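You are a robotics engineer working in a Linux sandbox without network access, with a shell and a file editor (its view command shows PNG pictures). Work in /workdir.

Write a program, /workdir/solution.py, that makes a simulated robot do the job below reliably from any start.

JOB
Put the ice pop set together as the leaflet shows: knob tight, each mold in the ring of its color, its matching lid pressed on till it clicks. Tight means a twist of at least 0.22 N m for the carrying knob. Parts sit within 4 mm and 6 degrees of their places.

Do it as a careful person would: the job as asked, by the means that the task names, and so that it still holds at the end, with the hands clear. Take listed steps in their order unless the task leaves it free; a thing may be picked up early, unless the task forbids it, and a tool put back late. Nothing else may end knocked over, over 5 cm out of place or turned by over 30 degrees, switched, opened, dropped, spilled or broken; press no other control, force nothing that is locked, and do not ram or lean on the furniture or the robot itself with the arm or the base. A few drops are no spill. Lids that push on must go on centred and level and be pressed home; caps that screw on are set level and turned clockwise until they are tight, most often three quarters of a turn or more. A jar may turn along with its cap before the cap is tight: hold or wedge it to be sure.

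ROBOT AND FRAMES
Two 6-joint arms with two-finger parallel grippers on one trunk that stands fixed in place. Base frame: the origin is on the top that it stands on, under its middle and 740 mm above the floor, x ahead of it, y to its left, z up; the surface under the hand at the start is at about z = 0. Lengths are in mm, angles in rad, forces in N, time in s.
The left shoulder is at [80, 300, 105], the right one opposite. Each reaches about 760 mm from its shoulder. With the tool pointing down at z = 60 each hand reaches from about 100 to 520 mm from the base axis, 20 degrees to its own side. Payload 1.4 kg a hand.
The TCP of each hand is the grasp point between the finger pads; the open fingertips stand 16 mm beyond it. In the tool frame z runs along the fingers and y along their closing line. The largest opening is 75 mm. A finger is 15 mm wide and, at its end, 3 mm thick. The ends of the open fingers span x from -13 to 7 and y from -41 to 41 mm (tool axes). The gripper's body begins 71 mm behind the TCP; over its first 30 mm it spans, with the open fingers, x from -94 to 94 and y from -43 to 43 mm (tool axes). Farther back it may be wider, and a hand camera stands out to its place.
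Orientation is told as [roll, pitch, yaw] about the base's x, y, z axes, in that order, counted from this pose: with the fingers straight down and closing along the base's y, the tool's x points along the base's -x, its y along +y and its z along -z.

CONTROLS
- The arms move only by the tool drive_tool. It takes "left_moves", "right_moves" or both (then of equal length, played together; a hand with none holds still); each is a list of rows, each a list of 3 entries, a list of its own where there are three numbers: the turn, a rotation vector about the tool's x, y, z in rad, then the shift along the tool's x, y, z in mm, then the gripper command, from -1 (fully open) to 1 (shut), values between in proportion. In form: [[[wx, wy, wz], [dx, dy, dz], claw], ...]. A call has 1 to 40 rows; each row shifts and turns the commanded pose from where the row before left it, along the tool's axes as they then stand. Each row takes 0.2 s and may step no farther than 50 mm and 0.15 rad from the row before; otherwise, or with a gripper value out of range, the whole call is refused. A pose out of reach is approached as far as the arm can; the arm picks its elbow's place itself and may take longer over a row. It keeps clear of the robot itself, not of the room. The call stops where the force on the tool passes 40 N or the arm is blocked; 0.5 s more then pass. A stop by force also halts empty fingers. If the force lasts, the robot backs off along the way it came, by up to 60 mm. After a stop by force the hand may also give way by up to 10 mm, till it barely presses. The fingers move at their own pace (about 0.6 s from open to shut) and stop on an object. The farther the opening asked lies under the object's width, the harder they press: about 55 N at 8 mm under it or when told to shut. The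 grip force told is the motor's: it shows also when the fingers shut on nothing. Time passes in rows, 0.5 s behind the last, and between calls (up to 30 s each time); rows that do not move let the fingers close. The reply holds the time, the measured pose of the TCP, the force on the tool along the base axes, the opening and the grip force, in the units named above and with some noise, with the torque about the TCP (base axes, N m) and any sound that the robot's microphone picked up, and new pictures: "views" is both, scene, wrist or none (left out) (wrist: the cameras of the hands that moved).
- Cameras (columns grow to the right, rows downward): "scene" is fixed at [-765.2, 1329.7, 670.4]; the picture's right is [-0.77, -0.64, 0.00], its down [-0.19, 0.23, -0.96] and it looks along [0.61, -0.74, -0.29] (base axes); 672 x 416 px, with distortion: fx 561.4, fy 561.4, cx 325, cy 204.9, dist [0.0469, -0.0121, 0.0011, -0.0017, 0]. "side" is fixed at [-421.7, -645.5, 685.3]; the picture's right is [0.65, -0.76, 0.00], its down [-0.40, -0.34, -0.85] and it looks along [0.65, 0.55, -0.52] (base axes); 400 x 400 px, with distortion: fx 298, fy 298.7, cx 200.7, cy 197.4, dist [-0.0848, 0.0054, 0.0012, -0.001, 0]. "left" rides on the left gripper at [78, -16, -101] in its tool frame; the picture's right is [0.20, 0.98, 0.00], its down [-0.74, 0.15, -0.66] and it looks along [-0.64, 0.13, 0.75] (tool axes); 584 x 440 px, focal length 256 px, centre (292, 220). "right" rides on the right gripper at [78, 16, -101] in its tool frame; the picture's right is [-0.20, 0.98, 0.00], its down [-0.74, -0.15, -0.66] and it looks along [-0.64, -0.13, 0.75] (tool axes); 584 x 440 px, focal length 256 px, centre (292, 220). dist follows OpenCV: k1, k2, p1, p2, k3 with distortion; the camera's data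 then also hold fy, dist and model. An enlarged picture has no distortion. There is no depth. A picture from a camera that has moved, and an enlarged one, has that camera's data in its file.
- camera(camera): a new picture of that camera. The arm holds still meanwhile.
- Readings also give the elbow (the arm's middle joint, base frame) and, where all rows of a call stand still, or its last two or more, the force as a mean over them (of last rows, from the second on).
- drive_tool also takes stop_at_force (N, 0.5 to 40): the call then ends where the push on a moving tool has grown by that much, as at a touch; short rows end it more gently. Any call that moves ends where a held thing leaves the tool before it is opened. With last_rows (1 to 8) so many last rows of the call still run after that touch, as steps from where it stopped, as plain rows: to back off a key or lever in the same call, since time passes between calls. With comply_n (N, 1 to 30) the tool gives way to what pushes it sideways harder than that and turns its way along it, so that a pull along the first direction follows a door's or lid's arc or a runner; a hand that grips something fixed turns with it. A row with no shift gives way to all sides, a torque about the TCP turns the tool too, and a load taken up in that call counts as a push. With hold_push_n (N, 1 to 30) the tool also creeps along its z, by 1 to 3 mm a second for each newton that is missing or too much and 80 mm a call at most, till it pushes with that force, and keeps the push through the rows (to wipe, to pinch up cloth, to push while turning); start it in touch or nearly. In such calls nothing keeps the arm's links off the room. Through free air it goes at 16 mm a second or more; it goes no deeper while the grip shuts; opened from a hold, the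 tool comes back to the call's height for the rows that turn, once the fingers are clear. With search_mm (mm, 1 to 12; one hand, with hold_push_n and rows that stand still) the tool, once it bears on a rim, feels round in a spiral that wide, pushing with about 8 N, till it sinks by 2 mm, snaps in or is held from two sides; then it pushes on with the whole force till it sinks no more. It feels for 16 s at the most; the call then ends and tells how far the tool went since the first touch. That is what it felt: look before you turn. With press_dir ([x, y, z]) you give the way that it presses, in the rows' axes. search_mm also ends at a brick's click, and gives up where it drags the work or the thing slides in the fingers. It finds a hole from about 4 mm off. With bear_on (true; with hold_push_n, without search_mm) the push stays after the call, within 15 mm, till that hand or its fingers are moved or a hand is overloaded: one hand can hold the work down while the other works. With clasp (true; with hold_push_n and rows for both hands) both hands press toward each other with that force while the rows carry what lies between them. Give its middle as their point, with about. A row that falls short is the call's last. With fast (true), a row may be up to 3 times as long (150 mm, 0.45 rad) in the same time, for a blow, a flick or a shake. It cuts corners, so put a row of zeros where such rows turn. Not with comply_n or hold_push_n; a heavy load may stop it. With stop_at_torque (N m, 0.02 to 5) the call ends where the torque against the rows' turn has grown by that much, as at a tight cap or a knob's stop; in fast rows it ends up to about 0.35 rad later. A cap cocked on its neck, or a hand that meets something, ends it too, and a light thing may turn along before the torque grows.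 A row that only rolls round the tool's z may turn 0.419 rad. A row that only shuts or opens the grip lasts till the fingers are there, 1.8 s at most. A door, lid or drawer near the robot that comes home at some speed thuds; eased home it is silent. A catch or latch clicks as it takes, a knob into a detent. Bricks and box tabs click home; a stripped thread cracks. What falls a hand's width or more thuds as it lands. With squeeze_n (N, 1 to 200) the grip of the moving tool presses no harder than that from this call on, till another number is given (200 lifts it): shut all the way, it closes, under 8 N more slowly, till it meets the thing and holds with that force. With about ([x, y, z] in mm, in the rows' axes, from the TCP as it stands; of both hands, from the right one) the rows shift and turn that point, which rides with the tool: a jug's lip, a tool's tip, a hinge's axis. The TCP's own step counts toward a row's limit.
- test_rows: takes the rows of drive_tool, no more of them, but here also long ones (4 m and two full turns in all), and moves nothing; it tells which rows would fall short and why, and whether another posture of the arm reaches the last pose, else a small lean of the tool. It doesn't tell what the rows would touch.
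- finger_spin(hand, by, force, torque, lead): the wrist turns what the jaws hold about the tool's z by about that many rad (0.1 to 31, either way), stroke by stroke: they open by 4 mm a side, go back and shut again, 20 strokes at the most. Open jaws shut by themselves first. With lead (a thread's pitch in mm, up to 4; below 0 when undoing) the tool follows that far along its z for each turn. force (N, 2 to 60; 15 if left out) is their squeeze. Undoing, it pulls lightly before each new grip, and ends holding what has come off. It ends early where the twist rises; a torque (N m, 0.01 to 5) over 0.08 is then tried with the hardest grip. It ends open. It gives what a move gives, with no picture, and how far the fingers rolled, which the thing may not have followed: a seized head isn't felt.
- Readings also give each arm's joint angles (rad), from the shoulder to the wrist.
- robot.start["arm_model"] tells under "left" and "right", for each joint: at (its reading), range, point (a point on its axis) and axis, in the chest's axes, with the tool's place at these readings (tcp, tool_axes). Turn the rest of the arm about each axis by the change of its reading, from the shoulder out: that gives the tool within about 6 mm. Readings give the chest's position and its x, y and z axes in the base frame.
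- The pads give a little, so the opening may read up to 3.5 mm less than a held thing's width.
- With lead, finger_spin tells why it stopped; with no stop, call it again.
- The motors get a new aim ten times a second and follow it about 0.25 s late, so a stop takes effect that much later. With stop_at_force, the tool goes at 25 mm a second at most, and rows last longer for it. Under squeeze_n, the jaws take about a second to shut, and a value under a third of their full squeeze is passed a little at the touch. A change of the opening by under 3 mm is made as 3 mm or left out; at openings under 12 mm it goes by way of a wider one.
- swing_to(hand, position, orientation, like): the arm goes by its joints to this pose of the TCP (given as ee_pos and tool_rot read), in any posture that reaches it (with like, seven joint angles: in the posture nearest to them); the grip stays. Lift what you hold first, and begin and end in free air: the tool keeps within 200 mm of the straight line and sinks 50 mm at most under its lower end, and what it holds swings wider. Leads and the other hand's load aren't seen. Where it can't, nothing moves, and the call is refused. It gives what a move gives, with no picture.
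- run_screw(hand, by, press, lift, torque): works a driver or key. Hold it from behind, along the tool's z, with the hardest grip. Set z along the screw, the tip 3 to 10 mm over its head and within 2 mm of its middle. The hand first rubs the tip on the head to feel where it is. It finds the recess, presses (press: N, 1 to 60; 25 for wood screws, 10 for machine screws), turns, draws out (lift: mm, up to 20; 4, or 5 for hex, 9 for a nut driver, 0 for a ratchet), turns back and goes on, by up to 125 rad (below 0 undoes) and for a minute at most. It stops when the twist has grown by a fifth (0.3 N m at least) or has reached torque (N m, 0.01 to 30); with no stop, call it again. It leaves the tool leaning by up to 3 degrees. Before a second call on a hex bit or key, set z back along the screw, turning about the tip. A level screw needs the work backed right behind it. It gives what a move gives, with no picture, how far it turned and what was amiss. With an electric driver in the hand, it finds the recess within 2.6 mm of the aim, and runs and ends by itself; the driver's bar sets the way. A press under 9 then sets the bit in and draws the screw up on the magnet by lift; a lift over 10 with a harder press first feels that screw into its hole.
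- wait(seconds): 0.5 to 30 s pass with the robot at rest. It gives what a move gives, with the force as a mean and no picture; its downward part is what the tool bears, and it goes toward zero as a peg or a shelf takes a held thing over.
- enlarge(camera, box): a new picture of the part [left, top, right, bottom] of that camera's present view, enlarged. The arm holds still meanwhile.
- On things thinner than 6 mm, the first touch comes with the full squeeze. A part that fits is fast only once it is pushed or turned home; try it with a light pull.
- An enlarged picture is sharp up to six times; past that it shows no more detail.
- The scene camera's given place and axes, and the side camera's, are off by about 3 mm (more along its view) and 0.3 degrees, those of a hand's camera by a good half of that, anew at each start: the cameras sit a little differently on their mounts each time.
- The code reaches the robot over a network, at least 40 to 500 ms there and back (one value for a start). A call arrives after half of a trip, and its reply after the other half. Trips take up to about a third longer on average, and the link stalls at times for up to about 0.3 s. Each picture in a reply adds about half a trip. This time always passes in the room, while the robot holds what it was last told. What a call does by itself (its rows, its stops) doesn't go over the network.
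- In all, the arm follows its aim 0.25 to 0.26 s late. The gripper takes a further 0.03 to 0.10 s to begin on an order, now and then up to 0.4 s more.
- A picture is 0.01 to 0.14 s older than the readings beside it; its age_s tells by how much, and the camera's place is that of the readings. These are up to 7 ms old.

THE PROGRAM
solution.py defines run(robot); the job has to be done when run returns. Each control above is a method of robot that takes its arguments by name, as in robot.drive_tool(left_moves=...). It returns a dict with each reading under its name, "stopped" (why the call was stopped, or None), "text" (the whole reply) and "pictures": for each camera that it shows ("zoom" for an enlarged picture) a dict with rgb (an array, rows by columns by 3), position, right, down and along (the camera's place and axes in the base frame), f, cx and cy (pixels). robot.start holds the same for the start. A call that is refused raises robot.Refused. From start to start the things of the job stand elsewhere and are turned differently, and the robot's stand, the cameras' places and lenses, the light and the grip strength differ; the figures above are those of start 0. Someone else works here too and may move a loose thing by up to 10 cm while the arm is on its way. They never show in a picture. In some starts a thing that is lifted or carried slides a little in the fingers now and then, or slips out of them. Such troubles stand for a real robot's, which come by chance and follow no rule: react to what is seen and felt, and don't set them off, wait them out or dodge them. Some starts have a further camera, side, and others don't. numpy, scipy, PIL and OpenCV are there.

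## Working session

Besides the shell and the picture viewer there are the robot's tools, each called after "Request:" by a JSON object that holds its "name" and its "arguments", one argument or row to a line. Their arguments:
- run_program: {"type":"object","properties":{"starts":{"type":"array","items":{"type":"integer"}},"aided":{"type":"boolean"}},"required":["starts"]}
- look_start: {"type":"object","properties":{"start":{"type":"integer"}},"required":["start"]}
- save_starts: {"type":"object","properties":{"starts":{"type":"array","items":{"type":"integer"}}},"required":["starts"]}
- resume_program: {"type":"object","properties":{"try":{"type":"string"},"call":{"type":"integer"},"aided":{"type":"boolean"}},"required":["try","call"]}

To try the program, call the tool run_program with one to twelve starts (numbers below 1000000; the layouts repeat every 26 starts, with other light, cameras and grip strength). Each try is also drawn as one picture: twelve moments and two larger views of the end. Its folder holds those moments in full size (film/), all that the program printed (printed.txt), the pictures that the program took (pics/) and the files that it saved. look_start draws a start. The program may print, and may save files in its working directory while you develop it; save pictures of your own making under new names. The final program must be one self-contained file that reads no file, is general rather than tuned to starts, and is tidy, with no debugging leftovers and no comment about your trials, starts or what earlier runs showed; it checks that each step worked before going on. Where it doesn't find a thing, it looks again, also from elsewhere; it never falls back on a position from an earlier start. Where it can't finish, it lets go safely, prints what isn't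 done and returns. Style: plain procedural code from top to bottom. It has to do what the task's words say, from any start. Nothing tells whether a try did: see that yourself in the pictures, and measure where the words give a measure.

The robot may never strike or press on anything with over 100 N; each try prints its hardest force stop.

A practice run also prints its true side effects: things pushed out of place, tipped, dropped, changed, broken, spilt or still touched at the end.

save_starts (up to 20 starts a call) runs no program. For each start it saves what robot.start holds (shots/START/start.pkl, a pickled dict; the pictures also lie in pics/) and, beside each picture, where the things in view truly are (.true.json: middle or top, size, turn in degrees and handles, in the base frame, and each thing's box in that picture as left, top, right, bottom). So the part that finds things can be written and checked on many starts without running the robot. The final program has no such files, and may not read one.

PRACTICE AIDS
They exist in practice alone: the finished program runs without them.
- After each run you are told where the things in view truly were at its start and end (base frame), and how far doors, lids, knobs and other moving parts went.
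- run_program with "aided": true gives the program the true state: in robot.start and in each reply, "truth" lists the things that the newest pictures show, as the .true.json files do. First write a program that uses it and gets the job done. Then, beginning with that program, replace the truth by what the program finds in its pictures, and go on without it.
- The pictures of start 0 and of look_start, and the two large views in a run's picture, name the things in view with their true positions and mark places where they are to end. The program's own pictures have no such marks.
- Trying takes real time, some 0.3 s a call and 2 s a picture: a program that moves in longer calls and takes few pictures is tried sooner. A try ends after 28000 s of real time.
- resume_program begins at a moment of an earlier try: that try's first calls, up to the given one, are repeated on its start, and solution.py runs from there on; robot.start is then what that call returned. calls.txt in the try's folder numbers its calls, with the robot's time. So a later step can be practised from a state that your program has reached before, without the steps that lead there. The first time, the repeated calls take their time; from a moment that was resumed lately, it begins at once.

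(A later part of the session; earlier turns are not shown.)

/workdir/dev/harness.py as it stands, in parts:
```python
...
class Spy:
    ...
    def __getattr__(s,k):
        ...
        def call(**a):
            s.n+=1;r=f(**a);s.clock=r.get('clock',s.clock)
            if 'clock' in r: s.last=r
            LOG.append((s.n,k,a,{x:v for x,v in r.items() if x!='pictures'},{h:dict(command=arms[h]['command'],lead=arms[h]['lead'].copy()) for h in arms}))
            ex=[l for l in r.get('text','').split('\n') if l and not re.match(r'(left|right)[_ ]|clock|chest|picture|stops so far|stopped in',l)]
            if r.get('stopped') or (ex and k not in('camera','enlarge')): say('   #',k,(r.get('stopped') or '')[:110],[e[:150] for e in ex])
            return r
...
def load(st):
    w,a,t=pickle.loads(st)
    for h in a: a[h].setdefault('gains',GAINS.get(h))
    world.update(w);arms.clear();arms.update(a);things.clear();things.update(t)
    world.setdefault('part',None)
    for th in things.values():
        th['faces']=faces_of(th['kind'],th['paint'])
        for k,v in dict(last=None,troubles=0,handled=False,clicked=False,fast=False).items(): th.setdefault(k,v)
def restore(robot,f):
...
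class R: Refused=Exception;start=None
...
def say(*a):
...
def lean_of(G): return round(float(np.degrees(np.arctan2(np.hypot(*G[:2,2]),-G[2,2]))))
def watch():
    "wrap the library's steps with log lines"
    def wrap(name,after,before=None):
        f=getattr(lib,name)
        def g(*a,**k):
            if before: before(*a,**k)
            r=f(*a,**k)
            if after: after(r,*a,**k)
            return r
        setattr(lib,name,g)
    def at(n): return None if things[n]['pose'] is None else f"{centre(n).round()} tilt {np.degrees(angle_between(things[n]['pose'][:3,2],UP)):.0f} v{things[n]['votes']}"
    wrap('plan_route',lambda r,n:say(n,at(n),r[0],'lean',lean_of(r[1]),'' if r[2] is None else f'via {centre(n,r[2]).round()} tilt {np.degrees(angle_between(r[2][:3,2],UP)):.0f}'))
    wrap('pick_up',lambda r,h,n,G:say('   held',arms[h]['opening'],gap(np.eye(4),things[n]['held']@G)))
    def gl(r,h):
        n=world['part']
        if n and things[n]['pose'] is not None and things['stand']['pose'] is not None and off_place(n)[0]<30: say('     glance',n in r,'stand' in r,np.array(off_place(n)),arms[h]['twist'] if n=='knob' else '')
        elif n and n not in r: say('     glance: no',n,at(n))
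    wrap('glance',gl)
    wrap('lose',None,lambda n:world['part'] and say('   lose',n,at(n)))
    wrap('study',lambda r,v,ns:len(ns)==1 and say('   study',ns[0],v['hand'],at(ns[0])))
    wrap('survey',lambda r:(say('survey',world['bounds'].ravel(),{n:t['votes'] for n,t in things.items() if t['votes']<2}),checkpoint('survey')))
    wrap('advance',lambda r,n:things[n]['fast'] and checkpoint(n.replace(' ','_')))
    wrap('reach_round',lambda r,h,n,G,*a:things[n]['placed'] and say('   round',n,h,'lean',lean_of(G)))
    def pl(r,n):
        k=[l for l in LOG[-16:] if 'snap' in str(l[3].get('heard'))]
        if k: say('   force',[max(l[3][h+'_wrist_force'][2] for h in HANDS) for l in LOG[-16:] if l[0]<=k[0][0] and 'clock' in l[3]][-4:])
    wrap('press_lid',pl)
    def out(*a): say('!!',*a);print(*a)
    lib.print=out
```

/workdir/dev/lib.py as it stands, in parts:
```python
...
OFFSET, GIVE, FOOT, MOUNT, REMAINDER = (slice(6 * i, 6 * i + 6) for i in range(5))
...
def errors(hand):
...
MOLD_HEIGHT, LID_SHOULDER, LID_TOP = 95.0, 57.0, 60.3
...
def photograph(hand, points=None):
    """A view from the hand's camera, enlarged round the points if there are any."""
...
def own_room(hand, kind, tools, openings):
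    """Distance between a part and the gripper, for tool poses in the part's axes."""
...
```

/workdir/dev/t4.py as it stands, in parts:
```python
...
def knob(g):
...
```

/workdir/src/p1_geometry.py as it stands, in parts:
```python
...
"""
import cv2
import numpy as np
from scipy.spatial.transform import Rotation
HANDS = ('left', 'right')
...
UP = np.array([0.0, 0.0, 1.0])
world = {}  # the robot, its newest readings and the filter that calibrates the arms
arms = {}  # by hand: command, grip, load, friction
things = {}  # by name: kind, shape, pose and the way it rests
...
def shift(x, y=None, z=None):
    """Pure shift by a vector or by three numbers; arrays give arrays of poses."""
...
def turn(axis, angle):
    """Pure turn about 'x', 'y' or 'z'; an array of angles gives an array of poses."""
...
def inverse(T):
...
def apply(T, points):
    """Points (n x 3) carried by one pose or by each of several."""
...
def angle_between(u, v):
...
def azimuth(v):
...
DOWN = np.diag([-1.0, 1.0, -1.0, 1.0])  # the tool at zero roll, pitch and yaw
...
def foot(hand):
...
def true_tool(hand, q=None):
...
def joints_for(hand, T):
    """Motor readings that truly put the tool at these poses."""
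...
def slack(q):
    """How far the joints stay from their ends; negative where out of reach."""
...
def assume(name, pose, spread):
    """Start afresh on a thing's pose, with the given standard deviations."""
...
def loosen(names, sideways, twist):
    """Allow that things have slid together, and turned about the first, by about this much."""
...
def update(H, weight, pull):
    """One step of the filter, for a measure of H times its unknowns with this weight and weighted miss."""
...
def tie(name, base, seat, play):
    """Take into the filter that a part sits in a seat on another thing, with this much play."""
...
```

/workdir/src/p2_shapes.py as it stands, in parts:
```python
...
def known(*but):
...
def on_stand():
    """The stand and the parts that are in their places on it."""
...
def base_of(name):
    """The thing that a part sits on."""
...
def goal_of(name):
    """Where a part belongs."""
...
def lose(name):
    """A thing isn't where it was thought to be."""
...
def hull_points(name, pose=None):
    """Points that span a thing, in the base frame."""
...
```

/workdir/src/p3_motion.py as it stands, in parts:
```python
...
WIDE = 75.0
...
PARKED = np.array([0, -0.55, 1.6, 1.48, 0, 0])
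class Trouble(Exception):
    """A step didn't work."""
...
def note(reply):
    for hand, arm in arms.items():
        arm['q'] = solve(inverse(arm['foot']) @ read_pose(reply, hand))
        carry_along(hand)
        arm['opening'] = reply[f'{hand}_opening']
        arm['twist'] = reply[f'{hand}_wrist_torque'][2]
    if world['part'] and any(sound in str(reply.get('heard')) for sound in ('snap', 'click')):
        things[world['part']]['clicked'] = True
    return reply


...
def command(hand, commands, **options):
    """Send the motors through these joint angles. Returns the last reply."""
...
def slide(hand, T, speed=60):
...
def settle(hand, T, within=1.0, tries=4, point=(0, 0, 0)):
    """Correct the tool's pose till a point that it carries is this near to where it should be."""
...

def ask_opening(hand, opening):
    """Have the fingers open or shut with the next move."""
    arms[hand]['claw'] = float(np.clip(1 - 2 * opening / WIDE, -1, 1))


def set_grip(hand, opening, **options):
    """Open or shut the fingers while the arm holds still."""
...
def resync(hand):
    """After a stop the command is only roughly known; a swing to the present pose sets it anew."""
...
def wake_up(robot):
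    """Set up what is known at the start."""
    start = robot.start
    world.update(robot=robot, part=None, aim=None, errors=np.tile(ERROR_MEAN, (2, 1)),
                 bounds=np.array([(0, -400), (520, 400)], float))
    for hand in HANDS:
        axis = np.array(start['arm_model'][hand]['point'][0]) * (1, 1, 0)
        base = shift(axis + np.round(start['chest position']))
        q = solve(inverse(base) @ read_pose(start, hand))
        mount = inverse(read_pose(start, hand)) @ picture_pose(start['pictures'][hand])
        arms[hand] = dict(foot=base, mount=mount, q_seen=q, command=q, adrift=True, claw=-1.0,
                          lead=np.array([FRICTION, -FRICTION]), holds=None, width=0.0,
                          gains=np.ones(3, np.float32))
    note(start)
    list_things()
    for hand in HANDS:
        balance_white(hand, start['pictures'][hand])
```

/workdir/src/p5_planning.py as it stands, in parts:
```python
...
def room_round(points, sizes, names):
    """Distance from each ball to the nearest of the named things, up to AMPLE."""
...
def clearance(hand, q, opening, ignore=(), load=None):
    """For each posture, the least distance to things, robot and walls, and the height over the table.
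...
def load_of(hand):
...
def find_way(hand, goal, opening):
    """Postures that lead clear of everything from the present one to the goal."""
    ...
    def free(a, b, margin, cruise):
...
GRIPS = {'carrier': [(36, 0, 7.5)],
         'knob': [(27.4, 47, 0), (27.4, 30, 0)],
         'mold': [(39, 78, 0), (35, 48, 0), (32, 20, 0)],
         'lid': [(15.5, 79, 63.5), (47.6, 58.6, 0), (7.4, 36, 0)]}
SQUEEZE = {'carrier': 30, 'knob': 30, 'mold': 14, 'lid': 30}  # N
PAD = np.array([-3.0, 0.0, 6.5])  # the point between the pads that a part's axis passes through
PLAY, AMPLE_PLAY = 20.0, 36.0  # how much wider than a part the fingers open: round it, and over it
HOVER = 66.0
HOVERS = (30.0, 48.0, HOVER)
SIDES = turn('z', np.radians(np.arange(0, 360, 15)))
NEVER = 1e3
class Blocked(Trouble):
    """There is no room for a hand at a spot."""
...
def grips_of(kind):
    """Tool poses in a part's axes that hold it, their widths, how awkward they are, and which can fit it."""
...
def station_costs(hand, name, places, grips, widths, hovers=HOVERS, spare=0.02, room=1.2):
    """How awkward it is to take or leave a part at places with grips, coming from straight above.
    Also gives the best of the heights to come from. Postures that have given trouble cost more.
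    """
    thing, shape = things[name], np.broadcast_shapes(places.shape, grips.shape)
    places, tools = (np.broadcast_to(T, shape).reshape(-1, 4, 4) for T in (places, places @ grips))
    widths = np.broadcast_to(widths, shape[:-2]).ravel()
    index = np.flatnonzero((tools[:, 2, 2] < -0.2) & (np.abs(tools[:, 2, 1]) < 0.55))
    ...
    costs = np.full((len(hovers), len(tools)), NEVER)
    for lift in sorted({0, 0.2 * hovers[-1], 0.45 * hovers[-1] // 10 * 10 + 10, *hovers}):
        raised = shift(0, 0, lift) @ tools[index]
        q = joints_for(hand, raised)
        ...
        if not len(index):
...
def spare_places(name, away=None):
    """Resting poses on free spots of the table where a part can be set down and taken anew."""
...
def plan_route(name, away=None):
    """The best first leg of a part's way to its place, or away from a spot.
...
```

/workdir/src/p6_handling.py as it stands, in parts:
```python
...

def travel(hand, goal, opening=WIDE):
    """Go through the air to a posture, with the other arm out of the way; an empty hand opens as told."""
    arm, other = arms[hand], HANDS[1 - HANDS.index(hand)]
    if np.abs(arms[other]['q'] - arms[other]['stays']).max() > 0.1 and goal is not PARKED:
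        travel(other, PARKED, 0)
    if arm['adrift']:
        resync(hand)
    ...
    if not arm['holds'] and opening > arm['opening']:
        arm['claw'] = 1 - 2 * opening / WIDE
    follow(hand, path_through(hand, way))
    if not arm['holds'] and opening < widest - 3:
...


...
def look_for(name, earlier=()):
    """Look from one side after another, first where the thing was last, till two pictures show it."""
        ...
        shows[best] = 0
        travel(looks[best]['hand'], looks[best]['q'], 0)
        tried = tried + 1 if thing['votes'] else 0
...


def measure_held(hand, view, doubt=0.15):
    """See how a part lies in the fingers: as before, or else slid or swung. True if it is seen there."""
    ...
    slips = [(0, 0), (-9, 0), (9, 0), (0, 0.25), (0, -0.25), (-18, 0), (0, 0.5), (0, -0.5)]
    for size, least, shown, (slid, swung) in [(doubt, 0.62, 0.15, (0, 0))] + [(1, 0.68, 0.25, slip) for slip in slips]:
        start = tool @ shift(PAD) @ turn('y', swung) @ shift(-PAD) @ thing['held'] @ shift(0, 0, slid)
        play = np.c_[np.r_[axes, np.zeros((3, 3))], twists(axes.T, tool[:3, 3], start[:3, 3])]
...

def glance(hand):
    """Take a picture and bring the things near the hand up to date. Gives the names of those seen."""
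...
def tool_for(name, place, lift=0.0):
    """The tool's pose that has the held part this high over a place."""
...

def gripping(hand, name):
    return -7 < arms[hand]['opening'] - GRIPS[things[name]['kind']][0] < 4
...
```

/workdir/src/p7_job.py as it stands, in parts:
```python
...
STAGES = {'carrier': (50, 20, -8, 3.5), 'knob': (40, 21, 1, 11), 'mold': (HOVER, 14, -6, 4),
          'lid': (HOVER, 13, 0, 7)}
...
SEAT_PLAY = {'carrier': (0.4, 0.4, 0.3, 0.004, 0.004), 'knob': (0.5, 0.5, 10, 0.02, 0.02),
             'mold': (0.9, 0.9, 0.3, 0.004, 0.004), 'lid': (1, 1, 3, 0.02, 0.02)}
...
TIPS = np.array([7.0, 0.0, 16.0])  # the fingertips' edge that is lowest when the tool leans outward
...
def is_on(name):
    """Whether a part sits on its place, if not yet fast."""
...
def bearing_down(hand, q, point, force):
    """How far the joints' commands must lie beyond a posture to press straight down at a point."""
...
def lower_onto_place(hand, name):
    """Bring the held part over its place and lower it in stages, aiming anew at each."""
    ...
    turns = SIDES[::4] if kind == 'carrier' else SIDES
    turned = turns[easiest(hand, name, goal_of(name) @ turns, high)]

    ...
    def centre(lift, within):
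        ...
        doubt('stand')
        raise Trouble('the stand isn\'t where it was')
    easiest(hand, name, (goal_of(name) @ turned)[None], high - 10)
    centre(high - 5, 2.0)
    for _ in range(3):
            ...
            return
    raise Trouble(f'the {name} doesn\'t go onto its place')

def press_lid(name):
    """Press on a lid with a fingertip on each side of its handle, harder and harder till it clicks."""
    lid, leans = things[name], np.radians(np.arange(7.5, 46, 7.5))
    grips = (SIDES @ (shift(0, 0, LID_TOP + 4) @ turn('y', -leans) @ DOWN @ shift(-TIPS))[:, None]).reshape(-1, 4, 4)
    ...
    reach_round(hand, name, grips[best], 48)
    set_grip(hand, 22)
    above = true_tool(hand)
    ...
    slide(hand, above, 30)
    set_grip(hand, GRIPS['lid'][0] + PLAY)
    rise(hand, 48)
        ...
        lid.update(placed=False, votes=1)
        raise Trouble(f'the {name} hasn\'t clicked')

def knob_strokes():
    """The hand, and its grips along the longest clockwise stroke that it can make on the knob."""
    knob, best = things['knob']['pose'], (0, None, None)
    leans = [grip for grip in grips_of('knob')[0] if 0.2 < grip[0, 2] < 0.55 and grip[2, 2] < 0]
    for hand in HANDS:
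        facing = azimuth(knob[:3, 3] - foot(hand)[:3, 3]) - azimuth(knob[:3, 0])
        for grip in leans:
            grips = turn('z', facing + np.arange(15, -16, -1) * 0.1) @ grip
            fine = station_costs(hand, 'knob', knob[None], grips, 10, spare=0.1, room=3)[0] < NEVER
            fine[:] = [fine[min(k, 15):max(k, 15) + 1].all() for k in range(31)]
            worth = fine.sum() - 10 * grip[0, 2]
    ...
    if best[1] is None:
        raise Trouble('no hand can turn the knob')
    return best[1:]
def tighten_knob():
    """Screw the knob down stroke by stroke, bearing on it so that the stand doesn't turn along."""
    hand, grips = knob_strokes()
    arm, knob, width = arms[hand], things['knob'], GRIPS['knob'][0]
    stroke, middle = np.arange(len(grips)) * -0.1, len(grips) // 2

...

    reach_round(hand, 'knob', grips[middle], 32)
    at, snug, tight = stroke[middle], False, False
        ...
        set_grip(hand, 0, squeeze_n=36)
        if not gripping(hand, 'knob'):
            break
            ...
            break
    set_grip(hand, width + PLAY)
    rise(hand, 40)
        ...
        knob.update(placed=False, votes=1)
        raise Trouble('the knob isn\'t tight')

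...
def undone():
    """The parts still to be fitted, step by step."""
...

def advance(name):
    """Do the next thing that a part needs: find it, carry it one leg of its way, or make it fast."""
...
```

```bash
cd /workdir && python - <<'E'
s=open('src/p5_planning.py').read()
s=s.replace("for lift in sorted({0, 0.2 * hovers[-1], 0.45 * hovers[-1] // 10 * 10 + 10, *hovers}):","for lift in np.unique(np.minimum([0, 12, 30, *hovers], hovers[-1])):")
open('src/p5_planning.py','w').write(s)

s=open('src/p6_handling.py').read()
s=s.replace('''    if np.abs(arms[other]['q'] - arms[other]['stays']).max() > 0.1 and goal is not PARKED:
        travel(other, PARKED, 0)
    if arm['adrift']:''','''    if np.abs(arms[other]['q'] - PARKED).max() > 0.1 and goal is not PARKED:
        travel(other, PARKED, 0)
    world['aim'] = hand, goal
    if arm['adrift']:''')
s=s.replace("def travel(hand, goal, opening=WIDE):","def travel(hand, goal, opening=0.0):")
s=s.replace("        travel(other, PARKED, 0)\n    world","        travel(other, PARKED)\n    world")
s=s.replace("        arm['claw'] = 1 - 2 * opening / WIDE\n    follow","        ask_opening(hand, opening)\n    follow")
s=s.replace("""    for hand, arm in arms.items():
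        arm['claw'] = 1.0
        for look""","""    for hand in HANDS:
        ask_opening(hand, 0)
        for look""")
s=s.replace("travel(looks[best]['hand'], looks[best]['q'], 0)","travel(looks[best]['hand'], looks[best]['q'])")
s=s.replace("""    for size, least, shown, (slid, swung) in [(doubt, 0.62, 0.15, (0, 0))] + [(1, 0.68, 0.25, slip) for slip in slips]:
""","""    for size, least, shown, slid, swung in [(doubt, 0.5, 0.15, 0, 0)] + [(1, 0.6, 0.25, *slip) for slip in slips]:
""")
a=s.index('def gripping');
s=s[:a]+'''def gripping(hand):
    width = arms[hand]['width']
    return max(width - 7, 2) < arms[hand]['opening'] < width + 4


def doubt(name):
    """Have a thing looked at again before anything more is done with it."""
    things[name]['votes'] = min(things[name]['votes'], 1)


def easiest(hand, name, places, grip, width, hovers=HOVERS):
    """Of one or more places, the number of that which a grip gets to most easily, and the height to come from."""
    costs, lifts = station_costs(hand, name, places.reshape(-1, 4, 4), grip, width, hovers, spare=0, room=0.5)
    if costs.min(initial=NEVER) >= NEVER:
        raise Trouble(f'the {hand} hand has no room for the {name} there')
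    return costs.argmin(), lifts[costs.argmin()]


def rise(hand, lift=HOVER):
    """Go straight up, or down with what the hand holds, as far as there is reach and room."""
    poses = shift(0, 0, np.linspace(0, lift, int(abs(lift) / 4) + 2)) @ true_tool(hand)
    q, load = joints_for(hand, poses), load_of(hand) if lift < 0 else None
    room = np.min(clearance(hand, q, arms[hand]['opening'], [world['part']], load), axis=0)
    within = np.cumprod(((slack(q) > 0) & (room > min(room[0], 0) - 2))[1:]).sum()
    if within:
        slide(hand, poses[within], 70 if lift > 0 else 30)


def reach_round(hand, name, grip, width, hovers=HOVERS):
    """Look at a part from over it and go straight down round it with open fingers."""
    thing = things[name]
    lift = easiest(hand, name, thing['pose'], grip, width, hovers)[1]
    travel(hand, joints_for(hand, shift(0, 0, lift) @ thing['pose'] @ grip), min(width + AMPLE_PLAY, WIDE))
    if not thing['placed']:
        loosen([name], 2, 0.04)
    if not {name, 'stand' if thing['placed'] else name} & set(glance(hand)):
        doubt('stand' if thing['placed'] else name)
        raise Trouble(f'the {name} is not where it was')
    easiest(hand, name, thing['pose'], grip, width, (lift - 5,))
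    target, arms[hand]['width'] = thing['pose'] @ grip, width
    if lift < HOVER:
        slide(hand, shift(0, 0, lift - 2) @ target, 15)
    ask_opening(hand, width + PLAY)
    slide(hand, shift(0, 0, lift - 5) @ target, 15)
    slide(hand, shift(0, 0, 3) @ target, 50)
    settle(hand, target, 1.5, 3)


def pick_up(hand, name, grip, width):
    """Take a part and lift it. True if it is then seen in the fingers."""
    thing = things[name]
    reach_round(hand, name, grip, width)
    set_grip(hand, 0, squeeze_n=SQUEEZE[thing['kind']])
    thing.update(handled=True, placed=False, clicked=False)
    if not gripping(hand):
        set_grip(hand, width + PLAY)
        doubt(name)
        raise Trouble(f'the fingers missed the {name}')
    held = inverse(true_tool(hand)) @ thing['pose']
    held[1, 3] -= apply(held @ grip, [PAD])[0, 1]  # the fingers centre it
    assume(name, thing['pose'], np.zeros(6))
    arms[hand]['holds'], thing['held'] = name, held
    rise(hand)
    if not gripping(hand):
        raise Trouble(f'the {name} has slipped out')
    return measure_held(hand, photograph(hand, hull_points(name)), 1)


def easiest_for_held(hand, places, hovers=HOVERS):
    name = arms[hand]['holds']
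    return easiest(hand, name, places, inverse(things[name]['held']), arms[hand]['width'], hovers)


def let_go(hand):
    """Stop pushing, open the fingers a little, go straight up and see where the part has come to rest."""
    arm = arms[hand]
    name, arm['holds'] = arm['holds'], None
    assume(name, things[name]['pose'], np.array([2.5, 2.5, 2.5, 0.04, 0.04, 0.04]))
    doubt(name)
    command(hand, [arm['q']])
    set_grip(hand, arm['width'] + PLAY)
    rise(hand)
    glance(hand)


def set_down(hand, name, places):
    """Leave the held part on the table, at one of these places."""
    places = (places.reshape(-1, 1, 4, 4) @ SIDES).reshape(-1, 4, 4)
    best, lift = easiest_for_held(hand, places)
    place = places[best]
    travel(hand, joints_for(hand, tool_for(name, place, lift)))
    glance(hand)
    easiest_for_held(hand, place, (lift - 5,))
    if room_round(hull_points(name, place), 0, known(name)).min() < 3:
        raise Trouble(f'the spot for the {name} is no longer free')
    slide(hand, tool_for(name, place, 8), 50)
    slide(hand, tool_for(name, place, -2), 15)
    let_go(hand)


def put_aside(hand, name):
    """Leave the held part on a free spot: resting if it can be, else just as it hangs."""
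    places = spare_places(name)
    try:
        return set_down(hand, name, places)
    except Trouble:
        if arms[hand]['adrift']:
            raise
    hanging = shift(-hull_points(name).mean(0)) @ things[name]['pose']
    hanging[2, 3] -= hull_points(name, hanging)[:, 2].min() - 2
    places = (shift(places[:, :3, 3] * (1, 1, 0))[:, None] @ SIDES @ hanging).reshape(-1, 4, 4)
    set_down(hand, name, places[easiest_for_held(hand, places)[0]])


def recover():
    """After a trouble: draw the hands back and empty them."""
    for hand, arm in arms.items():
        name = arm['holds']
        if arm['adrift']:
            resync(hand)
        if name and not gripping(hand):
            arm['holds'] = None
            lose(name)
        if not arm['holds'] and arm['claw'] == 1 and arm['opening'] > 4:
            set_grip(hand, arm['opening'] + PLAY)
        room, height = clearance(hand, arm['q'][None], arm['opening'], [arm['holds']], load_of(hand))
        if room[0] < 15 or height[0] < 40:
            rise(hand)
        if arm['holds']:
            measure_held(hand, photograph(hand), 1)
            put_aside(hand, name)


'''
open('src/p6_handling.py','w').write(s)

s=open('src/p7_job.py').read()
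s=s.replace("turned = turns[easiest(hand, name, goal_of(name) @ turns, high)]","turned = turns[easiest_for_held(hand, goal_of(name) @ turns, (high,))[0]]")
s=s.replace("    easiest(hand, name, (goal_of(name) @ turned)[None], high - 10)\n","    easiest_for_held(hand, goal_of(name) @ turned, (high - 10,))\n")
s=s.replace("'the stand isn\\'t where it was'","'the stand is not where it was'").replace("doesn\\'t go onto","does not go onto").replace("hasn\\'t clicked","has not clicked").replace("isn\\'t tight","is not tight")
old=s[s.index("    lid, leans = things[name]"):s.index("    set_grip(hand, 22)")]
s=s.replace(old,'''    lid, width, hovers = things[name], GRIPS['lid'][0][0], (32.0, 48.0)
    leans = shift(0, 0, LID_TOP + 4) @ turn('y', -np.radians(np.arange(7.5, 46, 7.5))) @ DOWN @ shift(-TIPS)
    grips, costs = (SIDES @ leans[:, None]).reshape(-1, 4, 4), []
    for hand in HANDS:
        yielding = bearing_down(hand, joints_for(hand, lid['pose'] @ grips), lid['pose'][:3, 3], 40)
        costs.append(station_costs(hand, name, lid['pose'], grips, width, hovers)[0]
                     + 6 * np.linalg.norm(yielding, axis=1))
    if np.min(costs) >= NEVER:
        raise Blocked(f'no hand can press on the {name}', lid['pose'])
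    k, best = divmod(np.argmin(costs), len(grips))
    hand = HANDS[k]
    reach_round(hand, name, grips[best], width, hovers)
''')
s=s.replace("set_grip(hand, GRIPS['lid'][0] + PLAY)","set_grip(hand, width + PLAY)")
old=s[s.index("    knob, best = things['knob']['pose']"):s.index("            fine[:] =")]
s=s.replace(old,'''    knob, best = things['knob']['pose'], (0, None, None)
    leans, widths, _, fitting = grips_of('knob')
    for hand in HANDS:
        facing = azimuth(knob[:3, 3] - foot(hand)[:3, 3]) - azimuth(knob[:3, 0])
        for grip in leans[fitting & (leans[:, 0, 2] > 0.2) & (leans[:, 0, 2] < 0.55)]:
            grips = turn('z', facing + np.arange(15, -16, -1) * 0.1) @ grip
            fine = station_costs(hand, 'knob', knob, grips, widths[0], (10,), spare=0.1, room=3)[0] < NEVER
''')
s=s.replace("raise Trouble('no hand can turn the knob')","raise Blocked('no hand can turn the knob', knob)")
s=s.replace("arms[hand], things['knob'], GRIPS['knob'][0]\n","arms[hand], things['knob'], GRIPS['knob'][0][0]\n")
s=s.replace("reach_round(hand, 'knob', grips[middle], 32)","reach_round(hand, 'knob', grips[middle], width, (32,))")
s=s.replace("gripping(hand, 'knob')","gripping(hand)")
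a=s.index('def advance')
s=s[:a]+'''def find(name):
    look_for(name)
    if not things[name]['votes']:
        raise Trouble(f'the {name} is nowhere to be seen')


def carry(name, hand, grip, width, via):
    """Carry a part to a spot on the table, or into its place if there is none."""
    world['part'] = name
    seen = pick_up(hand, name, grip, width)
    if via is not None:
        return set_down(hand, name, via)
    if not seen:
        raise Trouble(f'the {name} is not seen in the fingers')
    lower_onto_place(hand, name)
    let_go(hand)


def make_room(name, spot):
    """Move the nearest other loose part that can be moved away from a spot. True if there was one."""
    loose = [other for other in known(name, *on_stand()) if things[other]['kind'] in GRIPS]
    away = {other: np.linalg.norm((hull_points(other) - spot)[:, :2], axis=1).min() for other in loose}
    for other in sorted((other for other in loose if away[other] < 150), key=away.get):
        try:
            route = plan_route(other, spot)
        except Blocked:
            continue
        carry(other, *route)
        return True
    return False


def advance(name):
    """Do the next thing that a part needs: find it, make room for it, carry it on, or make it fast."""
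    thing, world['part'] = things[name], name
    find('stand')
    find(name)
    try:
        if not (thing['placed'] or is_on(name)):
            return carry(name, *plan_route(name))
        tie(name, base_of(name), goal_of(name), SEAT_PLAY[thing['kind']])
        thing['placed'] = True
        if thing['kind'] == 'knob':
            tighten_knob()
        if thing['kind'] == 'lid':
            press_lid(name)
        thing['fast'] = True
    except Blocked as blocked:
        if not (thing['troubles'] and make_room(name, blocked.spot)):  # its step's other parts may go first
            raise


def clear_up():
    """Get the hands free and clear after a trouble, even if that brings new ones."""
    for _ in range(4):
        try:
            return recover()
        except Trouble as trouble:
            print(f'{trouble}; drawing back')
    for hand, arm in arms.items():
        if arm['holds']:
            with contextlib.suppress(Trouble):
                rise(hand, -300)
                let_go(hand)


def attempt(step, *arguments):
    """Run a step; after a trouble, tell of it and get the hands free. True if the step worked."""
    try:
        step(*arguments)
    except Trouble as trouble:
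        print(trouble)
        if world['part'] and not isinstance(trouble, Blocked):
            things[world['part']]['failed'].append(world['aim'])
        clear_up()
        return False
    return True


def run(robot):
    wake_up(robot)
    any(attempt(survey) for _ in range(3))
    for _ in range(120):
        if not undone():
            break
        name = min(undone()[0], key=lambda name: things[name]['troubles'])
        if things[name]['troubles'] >= 8:
            break
        things[name]['troubles'] += not attempt(advance, name)
    for hand in HANDS:
        any(attempt(travel, hand, PARKED) for _ in range(3))
    print('not done: ' + ', '.join(sum(undone(), [])) if undone() else 'the set is put together')
'''
open('src/p7_job.py','w').write(s)
s=open('src/p3_motion.py').read()
s=s.replace("aim=None,","aim=('left', PARKED),")
open('src/p3_motion.py','w').write(s)
s=open('src/p1_geometry.py').read()
s=s.replace('"""\nimport cv2','"""\nimport contextlib\n\nimport cv2',1)
open('src/p1_geometry.py','w').write(s)

s=open('dev/harness.py').read()
s=s.replace("world.setdefault('part',None)","world.setdefault('part',None);world.setdefault('aim',('left',PARKED))\n    for h in a: a[h].setdefault('width',0.)")
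s=s.replace("dict(last=None,troubles=0,","dict(last=None,troubles=0,failed=[],")
s=s.replace("lambda r,n:say(n,at(n),r[0],'lean',lean_of(r[1]),'' if r[2] is None else f'via {centre(n,r[2]).round()} tilt {np.degrees(angle_between(r[2][:3,2],UP)):.0f}')","lambda r,n,*a:say(n,at(n),r[0],'lean',lean_of(r[1]),'w',r[2],'' if r[3] is None else f'via {centre(n,r[3]).round()} tilt {np.degrees(angle_between(r[3][:3,2],UP)):.0f}',*a)")
s=s.replace("lambda r,h,n,G:say('   held',","lambda r,h,n,G,w:say('   held',r,")
s=s.replace("if l and not re.match(r'(left|right)[_ ]|clock","if 'out of reach' in l or l and not re.match(r'(left|right)[_ ]|clock")
open('dev/harness.py','w').write(s)
E
python dev/build.py; cd dev; cat > t26.py <<'E'
"offline: plan the whole job from survey checkpoints"
from harness import *
import glob
from multiprocessing import Pool
def plan_all(tag):
    out=[];t0=time.time();bad=0
    for h in HANDS: arms[h]['q']=PARKED
    for n in things:
        if things[n]['pose'] is None and things[n]['kind'] in GRIPS: out.append(n+' unknown');things[n]['pose']=goal_of(n);things[n].update(placed=True,fast=True)
    def carry(n,h,G,w,via):
        lift=easiest(h,n,things[n]['pose'],G,w)[1];c=station_costs(h,n,things[n]['pose'],G,w)[0]
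        s=n[0]+n.split()[-1][0]+f':{h[0]}{lean_of(G)}'+(f'w{w:.0f}' if w!=GRIPS[things[n]['kind']][0][0] else '')+(f'h{lift:.0f}' if lift<66 else '')+(f'({c:.1f})' if c>2 else '')+('' if via is None else '>')
        out.append(s);arms[h]['q']=PARKED
        q=joints_for(h,shift(0,0,lift)@things[n]['pose']@G);find_way(h,q,min(w+36,75));arms[h].update(q=q,holds=n,width=w);things[n]['held']=inverse(G)
        try:
            P=goal_of(n) if via is None else via;k=things[n]['kind'];S=P@(SIDES[::4] if k=='carrier' and via is None else SIDES)
            b,lift=easiest_for_held(h,S,STAGES[k][:1] if via is None else HOVERS);q=joints_for(h,tool_for(n,S[b],lift));find_way(h,q,w)
            arms[h].update(q=q,holds=None);old=things[n]['pose'];things[n]['pose']=S[b];find_way(h,PARKED,min(w+20,75))
        finally: arms[h].update(q=PARKED,holds=None)
    def stub(f):
        def g(*a,**k): raise StopIteration
        return g
    lib.carry=carry;lib.find=lambda n:None;lib.tie=lambda *a:None;lib.reach_round=stub(0);lib.clear_up=lambda:None;lib.print=lambda t:out.append(f'!!{t}!!')
    def adv(n):
        try: lib.advance(n)
        except StopIteration: things[n]['fast']=True
    for _ in range(70):
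        if not undone(): break
        n=min(undone()[0],key=lambda n:things[n]['troubles'])
        if things[n]['troubles']>=4: out.append(f'FAIL {n} {centre(n).round()} axis {things[n]["pose"][:3,2].round(1)}');things[n].update(pose=goal_of(n),placed=True,fast=True);continue
        things[n]['troubles']+=not lib.attempt(adv,n)
    if undone(): out.append('FAIL loop')
    return f'{tag} {time.time()-t0:.0f}s stand {things["stand"]["pose"][:2,3].round()} '+' '.join(out)
def one(run):
    restore(R(),f'{run}/ck_survey.pkl');return plan_all(run)
if __name__=='__main__':
    with Pool(2) as p:
        for r in p.imap(one,sys.argv[1:] or [r.split('/')[-1] for r in sorted(glob.glob('/workdir/runs/013_*')+glob.glob('/workdir/runs/026_*'))]): print(r,flush=True)
    import resource;print(resource.getrusage(resource.RUSAGE_CHILDREN).ru_maxrss)
E
OMP_NUM_THREADS=1 timeout 570 python t26.py
```

```text
013_start0 16s stand [302. -65.] cc:r15 kk:l45 rm:l30 om:r23 ym:r30 gm:r23 bm:l23 pm:r15 rl:r52 ol:l53 yl:l53 gl:l98> gl:r30 bl:l53 pl:l53
013_start1 27s stand [365.  33.] cc:r23 kk:r98> kk:r53 rm:l23 om:r30 ym:r38 gm:r30 bm:l23 pm:l38 rl:l53 ol:l38 yl:l98> yl:r45 gl:l53 bl:l53 pl:l53
013_start10 37s stand [ 349. -192.] cc:r15 kk:r90> kk:r53 rm:l38 om:r15 ym:r45 gm:r23 bm:r30 pm:r38 rl:r90> rl:r53 ol:r45 yl:l98> yl:r38 gl:l82> gl:r53 bl:r15 pl:l75(2.1)> pl:l52
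013_start11 45s stand [345. 130.] cc:l15 kk:r45> kk:l15 rm:l23 om:l23 ym:l15 gm:r30 bm:l23 pm:r38 rl:l105> rl:r53 ol:l75> ol:l30 yl:l82> yl:r45 gl:l82> gl:r38 !!no hand can take the blue lid!! pl:l53 !!no hand can take the blue lid!! !!no hand can take the blue lid!! !!no hand can take the blue lid!! FAIL blue lid [199. 330.  26.] axis [-0.4 -0.8 -0.4]
013_start2 35s stand [ 349. -163.] knob unknown cc:r7 rm:l38 om:r15 ym:l30> ym:r15 gm:r23 bm:l52 pm:r45 rl:l68h48(2.0)> rl:l53 ol:l82> ol:r30 yl:l82> yl:r23 gl:r90> gl:r53 bl:l53 pl:r53
013_start22 23s stand [347. 233.] cc:r45 kk:l53 rm:l15 om:l15 ym:l22 gm:r45 bm:l38 pm:l30 rl:l53 ol:l53 yl:l98> yl:l53 gl:r53 bl:l82> bl:r53 pl:l53
013_start23 59s stand [341. 211.] cc:l15 kk:l45 rm:l30 om:r30> om:l15 ym:l53> ym:l15 gm:r38 bm:l23 pm:l53 rl:l82> rl:l53 ol:l82> ol:l53 yl:r30> yl:l30 gl:r98> gl:l30 bl:l120w48> bl:r45 pl:l98> pl:r53
013_start3 25s stand [ 295. -222.] cc:r15 kk:r90> kk:r53 rm:r22 om:r23 ym:r53 gm:r23 !!no hand can take the blue mold!! pm:r30 pl:r30> !!no hand can take the blue mold!! !!no hand can take the blue mold!! !!no hand can take the blue mold!! FAIL blue mold [131. 222.  17.] axis [0.  1.  0.1] rl:r53 ol:r45 yl:r53 gl:r30 bl:l98> bl:r45 pl:r30
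013_start4 24s stand [ 339. -168.] cc:r15 kk:r105> kk:r53 rm:l38 om:r15 ym:r45 gm:r38 bm:l53 pm:r38 rl:r38h30(5.8) ol:l53 yl:r23 gl:r53 bl:l68> bl:l53 pl:l53
013_start5 25s stand [ 368. -176.] cc:r15 kk:r53h30(2.8) rm:r15 om:r23 ym:r45 gm:r45 bm:r22 pm:r38 rl:l53 ol:r53 yl:l105> yl:r53 gl:r45 bl:l53> bl:l53 pl:r30
013_start6 29s stand [ 346. -170.] knob unknown cc:r23 rm:l38 om:r23 ym:r38 gm:r30 bm:l53 pm:r38 rl:l38 ol:r53 yl:r98> yl:r53 gl:l90> gl:r38 bl:l53 pl:l75> pl:r30
013_start9 32s stand [352. 126.] blue lid unknown cc:l15 kk:r98> kk:r53 rm:l15 om:l23 ym:l15 gm:r30 bm:l30 pm:r45 rl:l53 ol:l53h30 yl:r52> yl:l38 gl:l53 pl:l53
026_start14 20s stand [ 360. -196.] cc:r15 kk:r53 rm:r15 om:r15 ym:r53 gm:r30 bm:r30 pm:r38 rl:l53 ol:l53 !!no hand can take the yellow lid!! !!no hand can take the yellow lid!! !!no hand can take the yellow lid!! !!no hand can take the yellow lid!! FAIL yellow lid [ 178. -283.   18.] axis [-0.4 -0.9  0.3] gl:l68> gl:r53 bl:r52 pl:l52
026_start15 32s stand [ 304. -179.] cc:r15 kk:r105> kk:r53 rm:r38 om:r30 ym:r23 gm:r30 bm:l45 pm:r15 rl:r38 ol:l53 !!the left arm finds no clear way!! yl:l82> yl:r52 ol:l53 gl:l45 bl:l53 pl:l75> pl:l53
026_start16 19s stand [ 429. -129.] cc:r15 !!no hand can take the knob!! gm:r15> !!no hand can take the knob!! !!no hand can take the knob!! !!no hand can take the knob!! FAIL knob [ 601. -364.   15.] axis [ 0.2 -1.  -0.1] rm:r38 om:r30 ym:l53 gm:l38 bm:l38 pm:l45 rl:r90> rl:r53 ol:r52 yl:l53 gl:l53 bl:l52 pl:l52
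026_start17 36s stand [ 397. -101.] cc:r15 kk:r135> kk:r53 rm:l30 om:r23 ym:l30> ym:r45 gm:r23 bm:l45 pm:r45 rl:l45 ol:l53h48 yl:l98> yl:r45 gl:r68> gl:r23 bl:l120w48> bl:r30 pl:r38
026_start18 18s stand [ 324. -182.] cc:r15 kk:r45 rm:r30 om:r52> om:r15 ym:r53 gm:r23 bm:l53 pm:r38 rl:l45 ol:l52 yl:r90> yl:r38 gl:r23 bl:l53 pl:r53h48
026_start19 23s stand [ 246. -239.] cc:r15 kk:r90w60> kk:r53 rm:r23 om:r68> om:l38 ym:r15 gm:r15 bm:r15 pm:r30 rl:l53> rl:l53 ol:r52 yl:r23 gl:l53 bl:r53 pl:r53
026_start20 19s stand [ 334. -160.] cc:r15 kk:r53 rm:r23 om:r15 ym:r45 gm:r23 bm:r38 pm:r38 rl:l53 ol:r30 yl:l53 gl:l68> gl:r38 bl:r52 pl:l38
026_start21 21s stand [405. 120.] cc:l30 kk:r53 rm:l15 om:l45 ym:l23 gm:r38 bm:l23 pm:r45 rl:l53 ol:l82> ol:l53 yl:l82h30(4.1)> yl:r53 gl:l53 bl:l53 pl:l53
026_start24 34s stand [ 333. -206.] cc:r15 kk:r45 rm:l45 om:r23 ym:l15> ym:r15 gm:r23 bm:r38 pm:r38 rl:r53 ol:r82> ol:r23 yl:r68> yl:r23 gl:r53 bl:l82> bl:l53 pl:r53
026_start25 29s stand [ 354. -203.] cc:r7 kk:r120> kk:r53 rm:r15 om:r15 ym:r45 gm:r23 bm:l38 pm:r30 rl:l53h48 ol:l98> ol:r30 yl:r75> yl:r23 gl:l53 bl:l23> bl:r45 pl:r52
026_start7 29s stand [ 317. -202.] cc:r15 kk:r45 rm:r30 om:r38 ym:r23 gm:r23 bm:l38 pm:r30 rl:r53 ol:l68> ol:r38 yl:r53(2.4) gl:r53 bl:r30 pl:l53
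026_start8 41s stand [352. -68.] cc:r15 kk:r98> kk:r53 rm:l23 om:r23 ym:r53w32h30(3.2)> !!the right arm finds no clear way!! ym:r53w32h30(3.2)> !!the right arm finds no clear way!! ym:r53w32h30(3.2)> !!the right arm finds no clear way!! ym:r53w32h30(3.2)> !!the right arm finds no clear way!! FAIL yellow mold [ 30. 132.  17.] axis [-0.5 -0.8  0. ] gm:r23 bm:l38 pm:r52 rl:l75> rl:l45 ol:l53 yl:r53 gl:r30 bl:r30 pl:l105> pl:r45
76064
```

```bash
cd /workdir/dev; cat > t27.py <<'E'
"why no grip"
from harness import *
def why(name,P=None,top=4):
    P=things[name]['pose'] if P is None else P;kind=things[name]['kind']
    leans,W,_,_=grips_of(kind);grips=(SIDES@leans[:,None]).reshape(-1,4,4);W=np.repeat(W,24);rows=[]
    for hand in HANDS:
        tools=P@grips;ok=(tools[:,2,2]<-0.0)&(np.abs(tools[:,2,1])<0.7)
        s0=slack(joints_for(hand,tools));idx=np.flatnonzero(ok&(s0>0))
        if not len(idx): continue
        res={}
        for l in (0,30):
            q=joints_for(hand,shift(0,0,l)@tools[idx]);op=np.minimum(W[idx]+(PLAY if l==0 else 36),75)
            base,ht=clearance(hand,q,op,list(things));res[f'self{l}']=base;res[f'table{l}']=ht*3;res[f'slack{l}']=(slack(q)-.02)*200
            if l: res['own']=2*own_room(hand,kind,inverse(P)@shift(0,0,l)@tools[idx],op)
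            for o in known(name):
                r=clearance(hand,q,op,[k for k in things if k!=o])[0]
                if (r<base-.1).any(): res[f'{o}{l}']=np.where(r<base-.1,r,25)
        tot=np.min(list(res.values()),0);q=joints_for(hand,tools[idx])
        for w in np.unique(W[idx]):
          for k in [k for k in np.argsort(-tot) if W[idx[k]]==w][:2]:
            rows.append((tot[k],f"    {hand} w{w} lean {lean_of(grips[idx[k]])} down {np.degrees(np.arccos(-tools[idx[k],2,2])):.0f} ytilt {tools[idx[k],2,1]:.2f} q {q[k]} "+str({o:round(float(r[k]),1) for o,r in res.items() if r[k]<8})))
    for t,s in sorted(rows,reverse=True)[:top]: print(s)
if __name__=='__main__':
  for run,name in [('026_start8','yellow mold'),('026_start14','yellow lid'),('026_start21','yellow lid'),('026_start16','knob'),('013_start3','blue mold'),('013_start11','blue lid'),('013_start4','red lid'),('013_start5','knob')]:
    restore(R(),f'{run}/ck_survey.pkl');P=things[name]['pose'];print(run,name,centre(name),'axis',P[:3,2],'foot',errors('left')[FOOT][:3],errors('right')[FOOT][:3])
    for n in known(name):
        if things[n]['kind'] in GRIPS: things[n]['pose']=None
    why(name,top=6)
E
OMP_NUM_THREADS=1 python t27.py
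```

```text
026_start8 yellow mold [ 29.96 132.12  16.78] axis [-0.55 -0.84  0.05] foot [ 8.03  1.85 -1.21] [ 5.76  8.02 -1.71]
    right w32 lean 53 down 35 ytilt -0.00 q [ 1.69  0.42  1.76  0.47 -0.31 -0.7 ] {'self0': 2.9, 'table0': 7.2, 'self30': 2.2}
    right w39 lean 82 down 16 ytilt -0.26 q [ 1.72  0.79  1.1   1.35 -0.18 -0.81] {'self0': 5.9, 'table0': 0.6}
    right w32 lean 60 down 27 ytilt -0.00 q [ 1.66  0.5   1.61  0.64 -0.22 -0.71] {'self0': 4.3, 'self30': 0.2}
    right w39 lean 105 down 23 ytilt 0.26 q [ 1.48  0.84  1.12  1.33  0.45 -0.52] {'self0': 0.8, 'table0': -0.0, 'self30': 7.9}
    right w35 lean 98 down 18 ytilt 0.26 q [ 1.47  0.82  1.11  1.24  0.39 -0.55] {'self0': 3.4, 'table0': -2.2}
    right w35 lean 82 down 5 ytilt -0.00 q [ 1.6   0.71  1.24  1.12  0.03 -0.7 ] {'self0': 1.0, 'self30': -2.4}
026_start14 yellow lid [ 178.16 -282.62   17.73] axis [-0.38 -0.87  0.32] foot [13.23 -3.82 -1.34] [20.08 -5.81 -1.69]
    right w47.6 lean 105 down 37 ytilt 0.25 q [ 0.56  0.19  2.33  1.21 -0.13  0.58] {'table0': 6.4, 'stand0': 7.6}
    right w47.6 lean 98 down 30 ytilt 0.25 q [ 0.5   0.07  2.37  1.18 -0.09  0.64] {'table0': 6.2, 'self30': 5.9}
    right w15.5 lean 75 down 43 ytilt 0.67 q [-0.1   0.2   2.3   1.34  0.2   1.13] {'self30': 2.1, 'own': 5.8}
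    right w15.5 lean 68 down 42 ytilt 0.67 q [-0.2   0.15  2.32  1.33  0.25  1.19] {'self30': 1.8, 'own': 4.7}
    right w7.4 lean 82 down 18 ytilt 0.25 q [ 0.43 -0.08  2.42  1.09  0.04  0.7 ] {'self0': 7.9, 'table0': 0.1, 'own': 5.0}
    left w7.4 lean 120 down 49 ytilt 0.00 q [-1.27  0.78  1.32  0.27 -0.56 -0.43] {'self0': 1.2, 'table0': 2.0, 'self30': -0.5}
026_start21 yellow lid [159.44 301.11  17.95] axis [-0.09  0.94  0.32] foot [ 6.12  6.63 -1.44] [-8.1   1.53 -2.83]
    right w7.4 lean 120 down 49 ytilt 0.00 q [1.32 0.78 1.35 0.22 0.25 0.22] {'self0': 2.8, 'table0': 2.6, 'self30': 3.2}
    left w15.5 lean 82 down 31 ytilt 0.47 q [ 0.24 -0.11  2.4   1.33  0.27  1.63] {'holder0': 3.8, 'self30': 2.5}
    left w15.5 lean 75 down 29 ytilt 0.47 q [ 0.37 -0.11  2.4   1.31  0.2   1.51] {'holder0': 5.7, 'self30': 1.7}
    left w7.4 lean 82 down 18 ytilt -0.25 q [-0.53 -0.18  2.5   1.13  0.03 -0.86] {'table0': 0.7, 'self30': 1.0, 'own': 5.1}
    left w7.4 lean 112 down 44 ytilt -0.25 q [-0.84  0.29  2.36  1.21  0.24 -0.55] {'self0': 5.2, 'table0': 0.7, 'self30': 6.1, 'own': 5.6}
    right w7.4 lean 112 down 41 ytilt 0.00 q [1.33 0.87 1.11 0.5  0.21 0.24] {'self0': -3.3, 'table0': 2.7, 'self30': -1.5}
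026_start16 knob [ 601.17 -363.54   15.43] axis [ 0.22 -0.97 -0.08] foot [ 9.    1.1  -1.38] [11.87  1.5  -2.67]
    right w60.0 lean 90 down 30 ytilt 0.08 q [-0.18  0.8   1.17  0.69  0.26  0.32] {'table0': -1.2, 'leaflet0': 6.5}
    right w27.4 lean 90 down 16 ytilt 0.26 q [-0.24  1.04  0.72  1.15  0.18 -1.13] {'table0': -2.5, 'slack30': 0.3}
    right w60.0 lean 90 down 45 ytilt 0.08 q [-0.21  0.61  1.6   0.18  0.36  0.27] {'table0': -2.6}
    right w27.4 lean 98 down 15 ytilt 0.26 q [-0.2   0.94  0.9   1.02  0.06 -1.17] {'table0': -2.8}
013_start3 blue mold [130.92 221.67  16.87] axis [0.04 1.   0.06] foot [-17.12   7.12   0.86] [11.71  2.68 -2.27]
    left w32 lean 128 down 41 ytilt 0.00 q [-1.25  0.42  2.12  1.37  0.24 -0.25] {'self0': -0.6, 'self30': -2.3, 'slack30': 6.2}
    left w35 lean 120 down 36 ytilt -0.26 q [-1.06  0.29  2.22  1.34  0.1  -0.55] {'self0': 1.1, 'table0': -2.8, 'self30': 3.6}
    left w35 lean 105 down 24 ytilt -0.26 q [-0.95  0.06  2.32  1.25  0.   -0.66] {'self0': 0.5, 'table0': -2.7, 'self30': -3.0}
    left w32 lean 120 down 33 ytilt 0.00 q [-1.23  0.29  2.19  1.3   0.21 -0.29] {'self0': -3.4, 'self30': -3.3}
    left w39 lean 120 down 36 ytilt -0.26 q [-0.99  0.2   2.33  1.32  0.14 -0.61] {'self0': -5.2, 'table0': 0.7, 'self30': -9.2}
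    left w39 lean 112 down 30 ytilt -0.26 q [-0.93  0.09  2.37  1.29  0.1  -0.67] {'self0': -3.0, 'table0': 0.5, 'self30': -9.6}
013_start11 blue lid [198.91 329.71  25.81] axis [-0.42 -0.79 -0.44] foot [16.24 -1.97 -5.29] [-9.11 -2.17 -1.11]
    left w7.4 lean 90 down 30 ytilt -0.23 q [ 0.39 -1.04  2.72  0.86  0.08  0.63] {'self0': 0.5, 'holder0': -1.3, 'holder30': -2.4}
    left w7.4 lean 98 down 23 ytilt -0.23 q [ 0.52 -0.87  2.67  0.86 -0.04  0.51] {'self0': 3.3, 'holder0': -2.6, 'holder30': -1.5}
    left w15.5 lean 105 down 18 ytilt -0.23 q [-0.59 -0.34  2.58  1.08  0.16 -1.36] {'table0': -7.1, 'holder0': -6.9, 'self30': 2.3, 'own': 1.2, 'holder30': -2.5}
    left w15.5 lean 98 down 23 ytilt -0.23 q [-0.73 -0.27  2.6   1.06  0.24 -1.21] {'table0': -7.8, 'holder0': -4.0, 'self30': 1.0, 'own': 2.3, 'holder30': -1.3}
    left w47.6 lean 98 down 23 ytilt -0.23 q [ 0.39 -0.98  2.72  0.91  0.01  0.63] {'self0': -7.3, 'table0': 3.7, 'holder0': -8.9, 'self30': -3.4, 'holder30': -7.3}
    left w47.6 lean 105 down 18 ytilt -0.23 q [ 0.51 -0.8   2.68  0.9  -0.1   0.5 ] {'self0': 2.9, 'table0': 5.9, 'holder0': -10.3, 'self30': 4.8, 'holder30': -6.7}
013_start4 red lid [374.19 142.68  17.93] axis [-0.02 -0.95  0.32] foot [ 6.83  4.77 -3.77] [-1.17  1.7  -1.73]
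    right w15.5 lean 38 down 41 ytilt 0.47 q [0.73 1.02 0.77 1.12 0.7  0.43] {'holder0': 2.6, 'slack30': 5.2, 'holder30': 1.5}
    left w7.4 lean 82 down 19 ytilt 0.24 q [-0.24  0.5   1.68  1.14 -0.19  1.7 ] {'table0': 0.6, 'own': 4.9, 'holder30': 1.0}
    left w7.4 lean 112 down 44 ytilt 0.24 q [-0.04  0.58  1.83  1.02 -0.66  1.48] {'table0': 0.6, 'holder0': 7.6, 'own': 5.5, 'holder30': 0.2}
    left w15.5 lean 75 down 15 ytilt -0.24 q [-0.59  0.64  1.33  1.31 -0.14 -1.1 ] {'holder0': 2.4, 'holder30': -2.8}
    left w15.5 lean 68 down 14 ytilt -0.24 q [-0.64  0.7   1.25  1.38 -0.03 -1.06] {'holder0': 1.5, 'slack30': 4.7, 'holder30': -2.9}
    right w15.5 lean 38 down 36 ytilt 0.24 q [0.78 0.84 1.06 0.89 0.54 0.53] {'holder0': -0.2, 'holder30': -4.4}
013_start5 knob [ 143.38 -511.47   15.79] axis [ 0.94 -0.33 -0.07] foot [-5.61  0.57 -1.96] [ 2.41 -0.17 -2.69]
    right w27.4 lean 90 down 4 ytilt 0.00 q [-1.04  0.08  2.17  0.91 -0.08  0.7 ] {}
    right w27.4 lean 98 down 3 ytilt 0.00 q [-1.1  -0.02  2.25  0.84  0.01  0.76] {}
    right w60.0 lean 90 down 4 ytilt -0.07 q [-1.26  0.08  2.16  0.92 -0.09 -0.65] {}
    right w60.0 lean 90 down 16 ytilt -0.07 q [-1.35  0.29  1.98  1.1   0.04 -0.56] {'table0': 7.5}
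```

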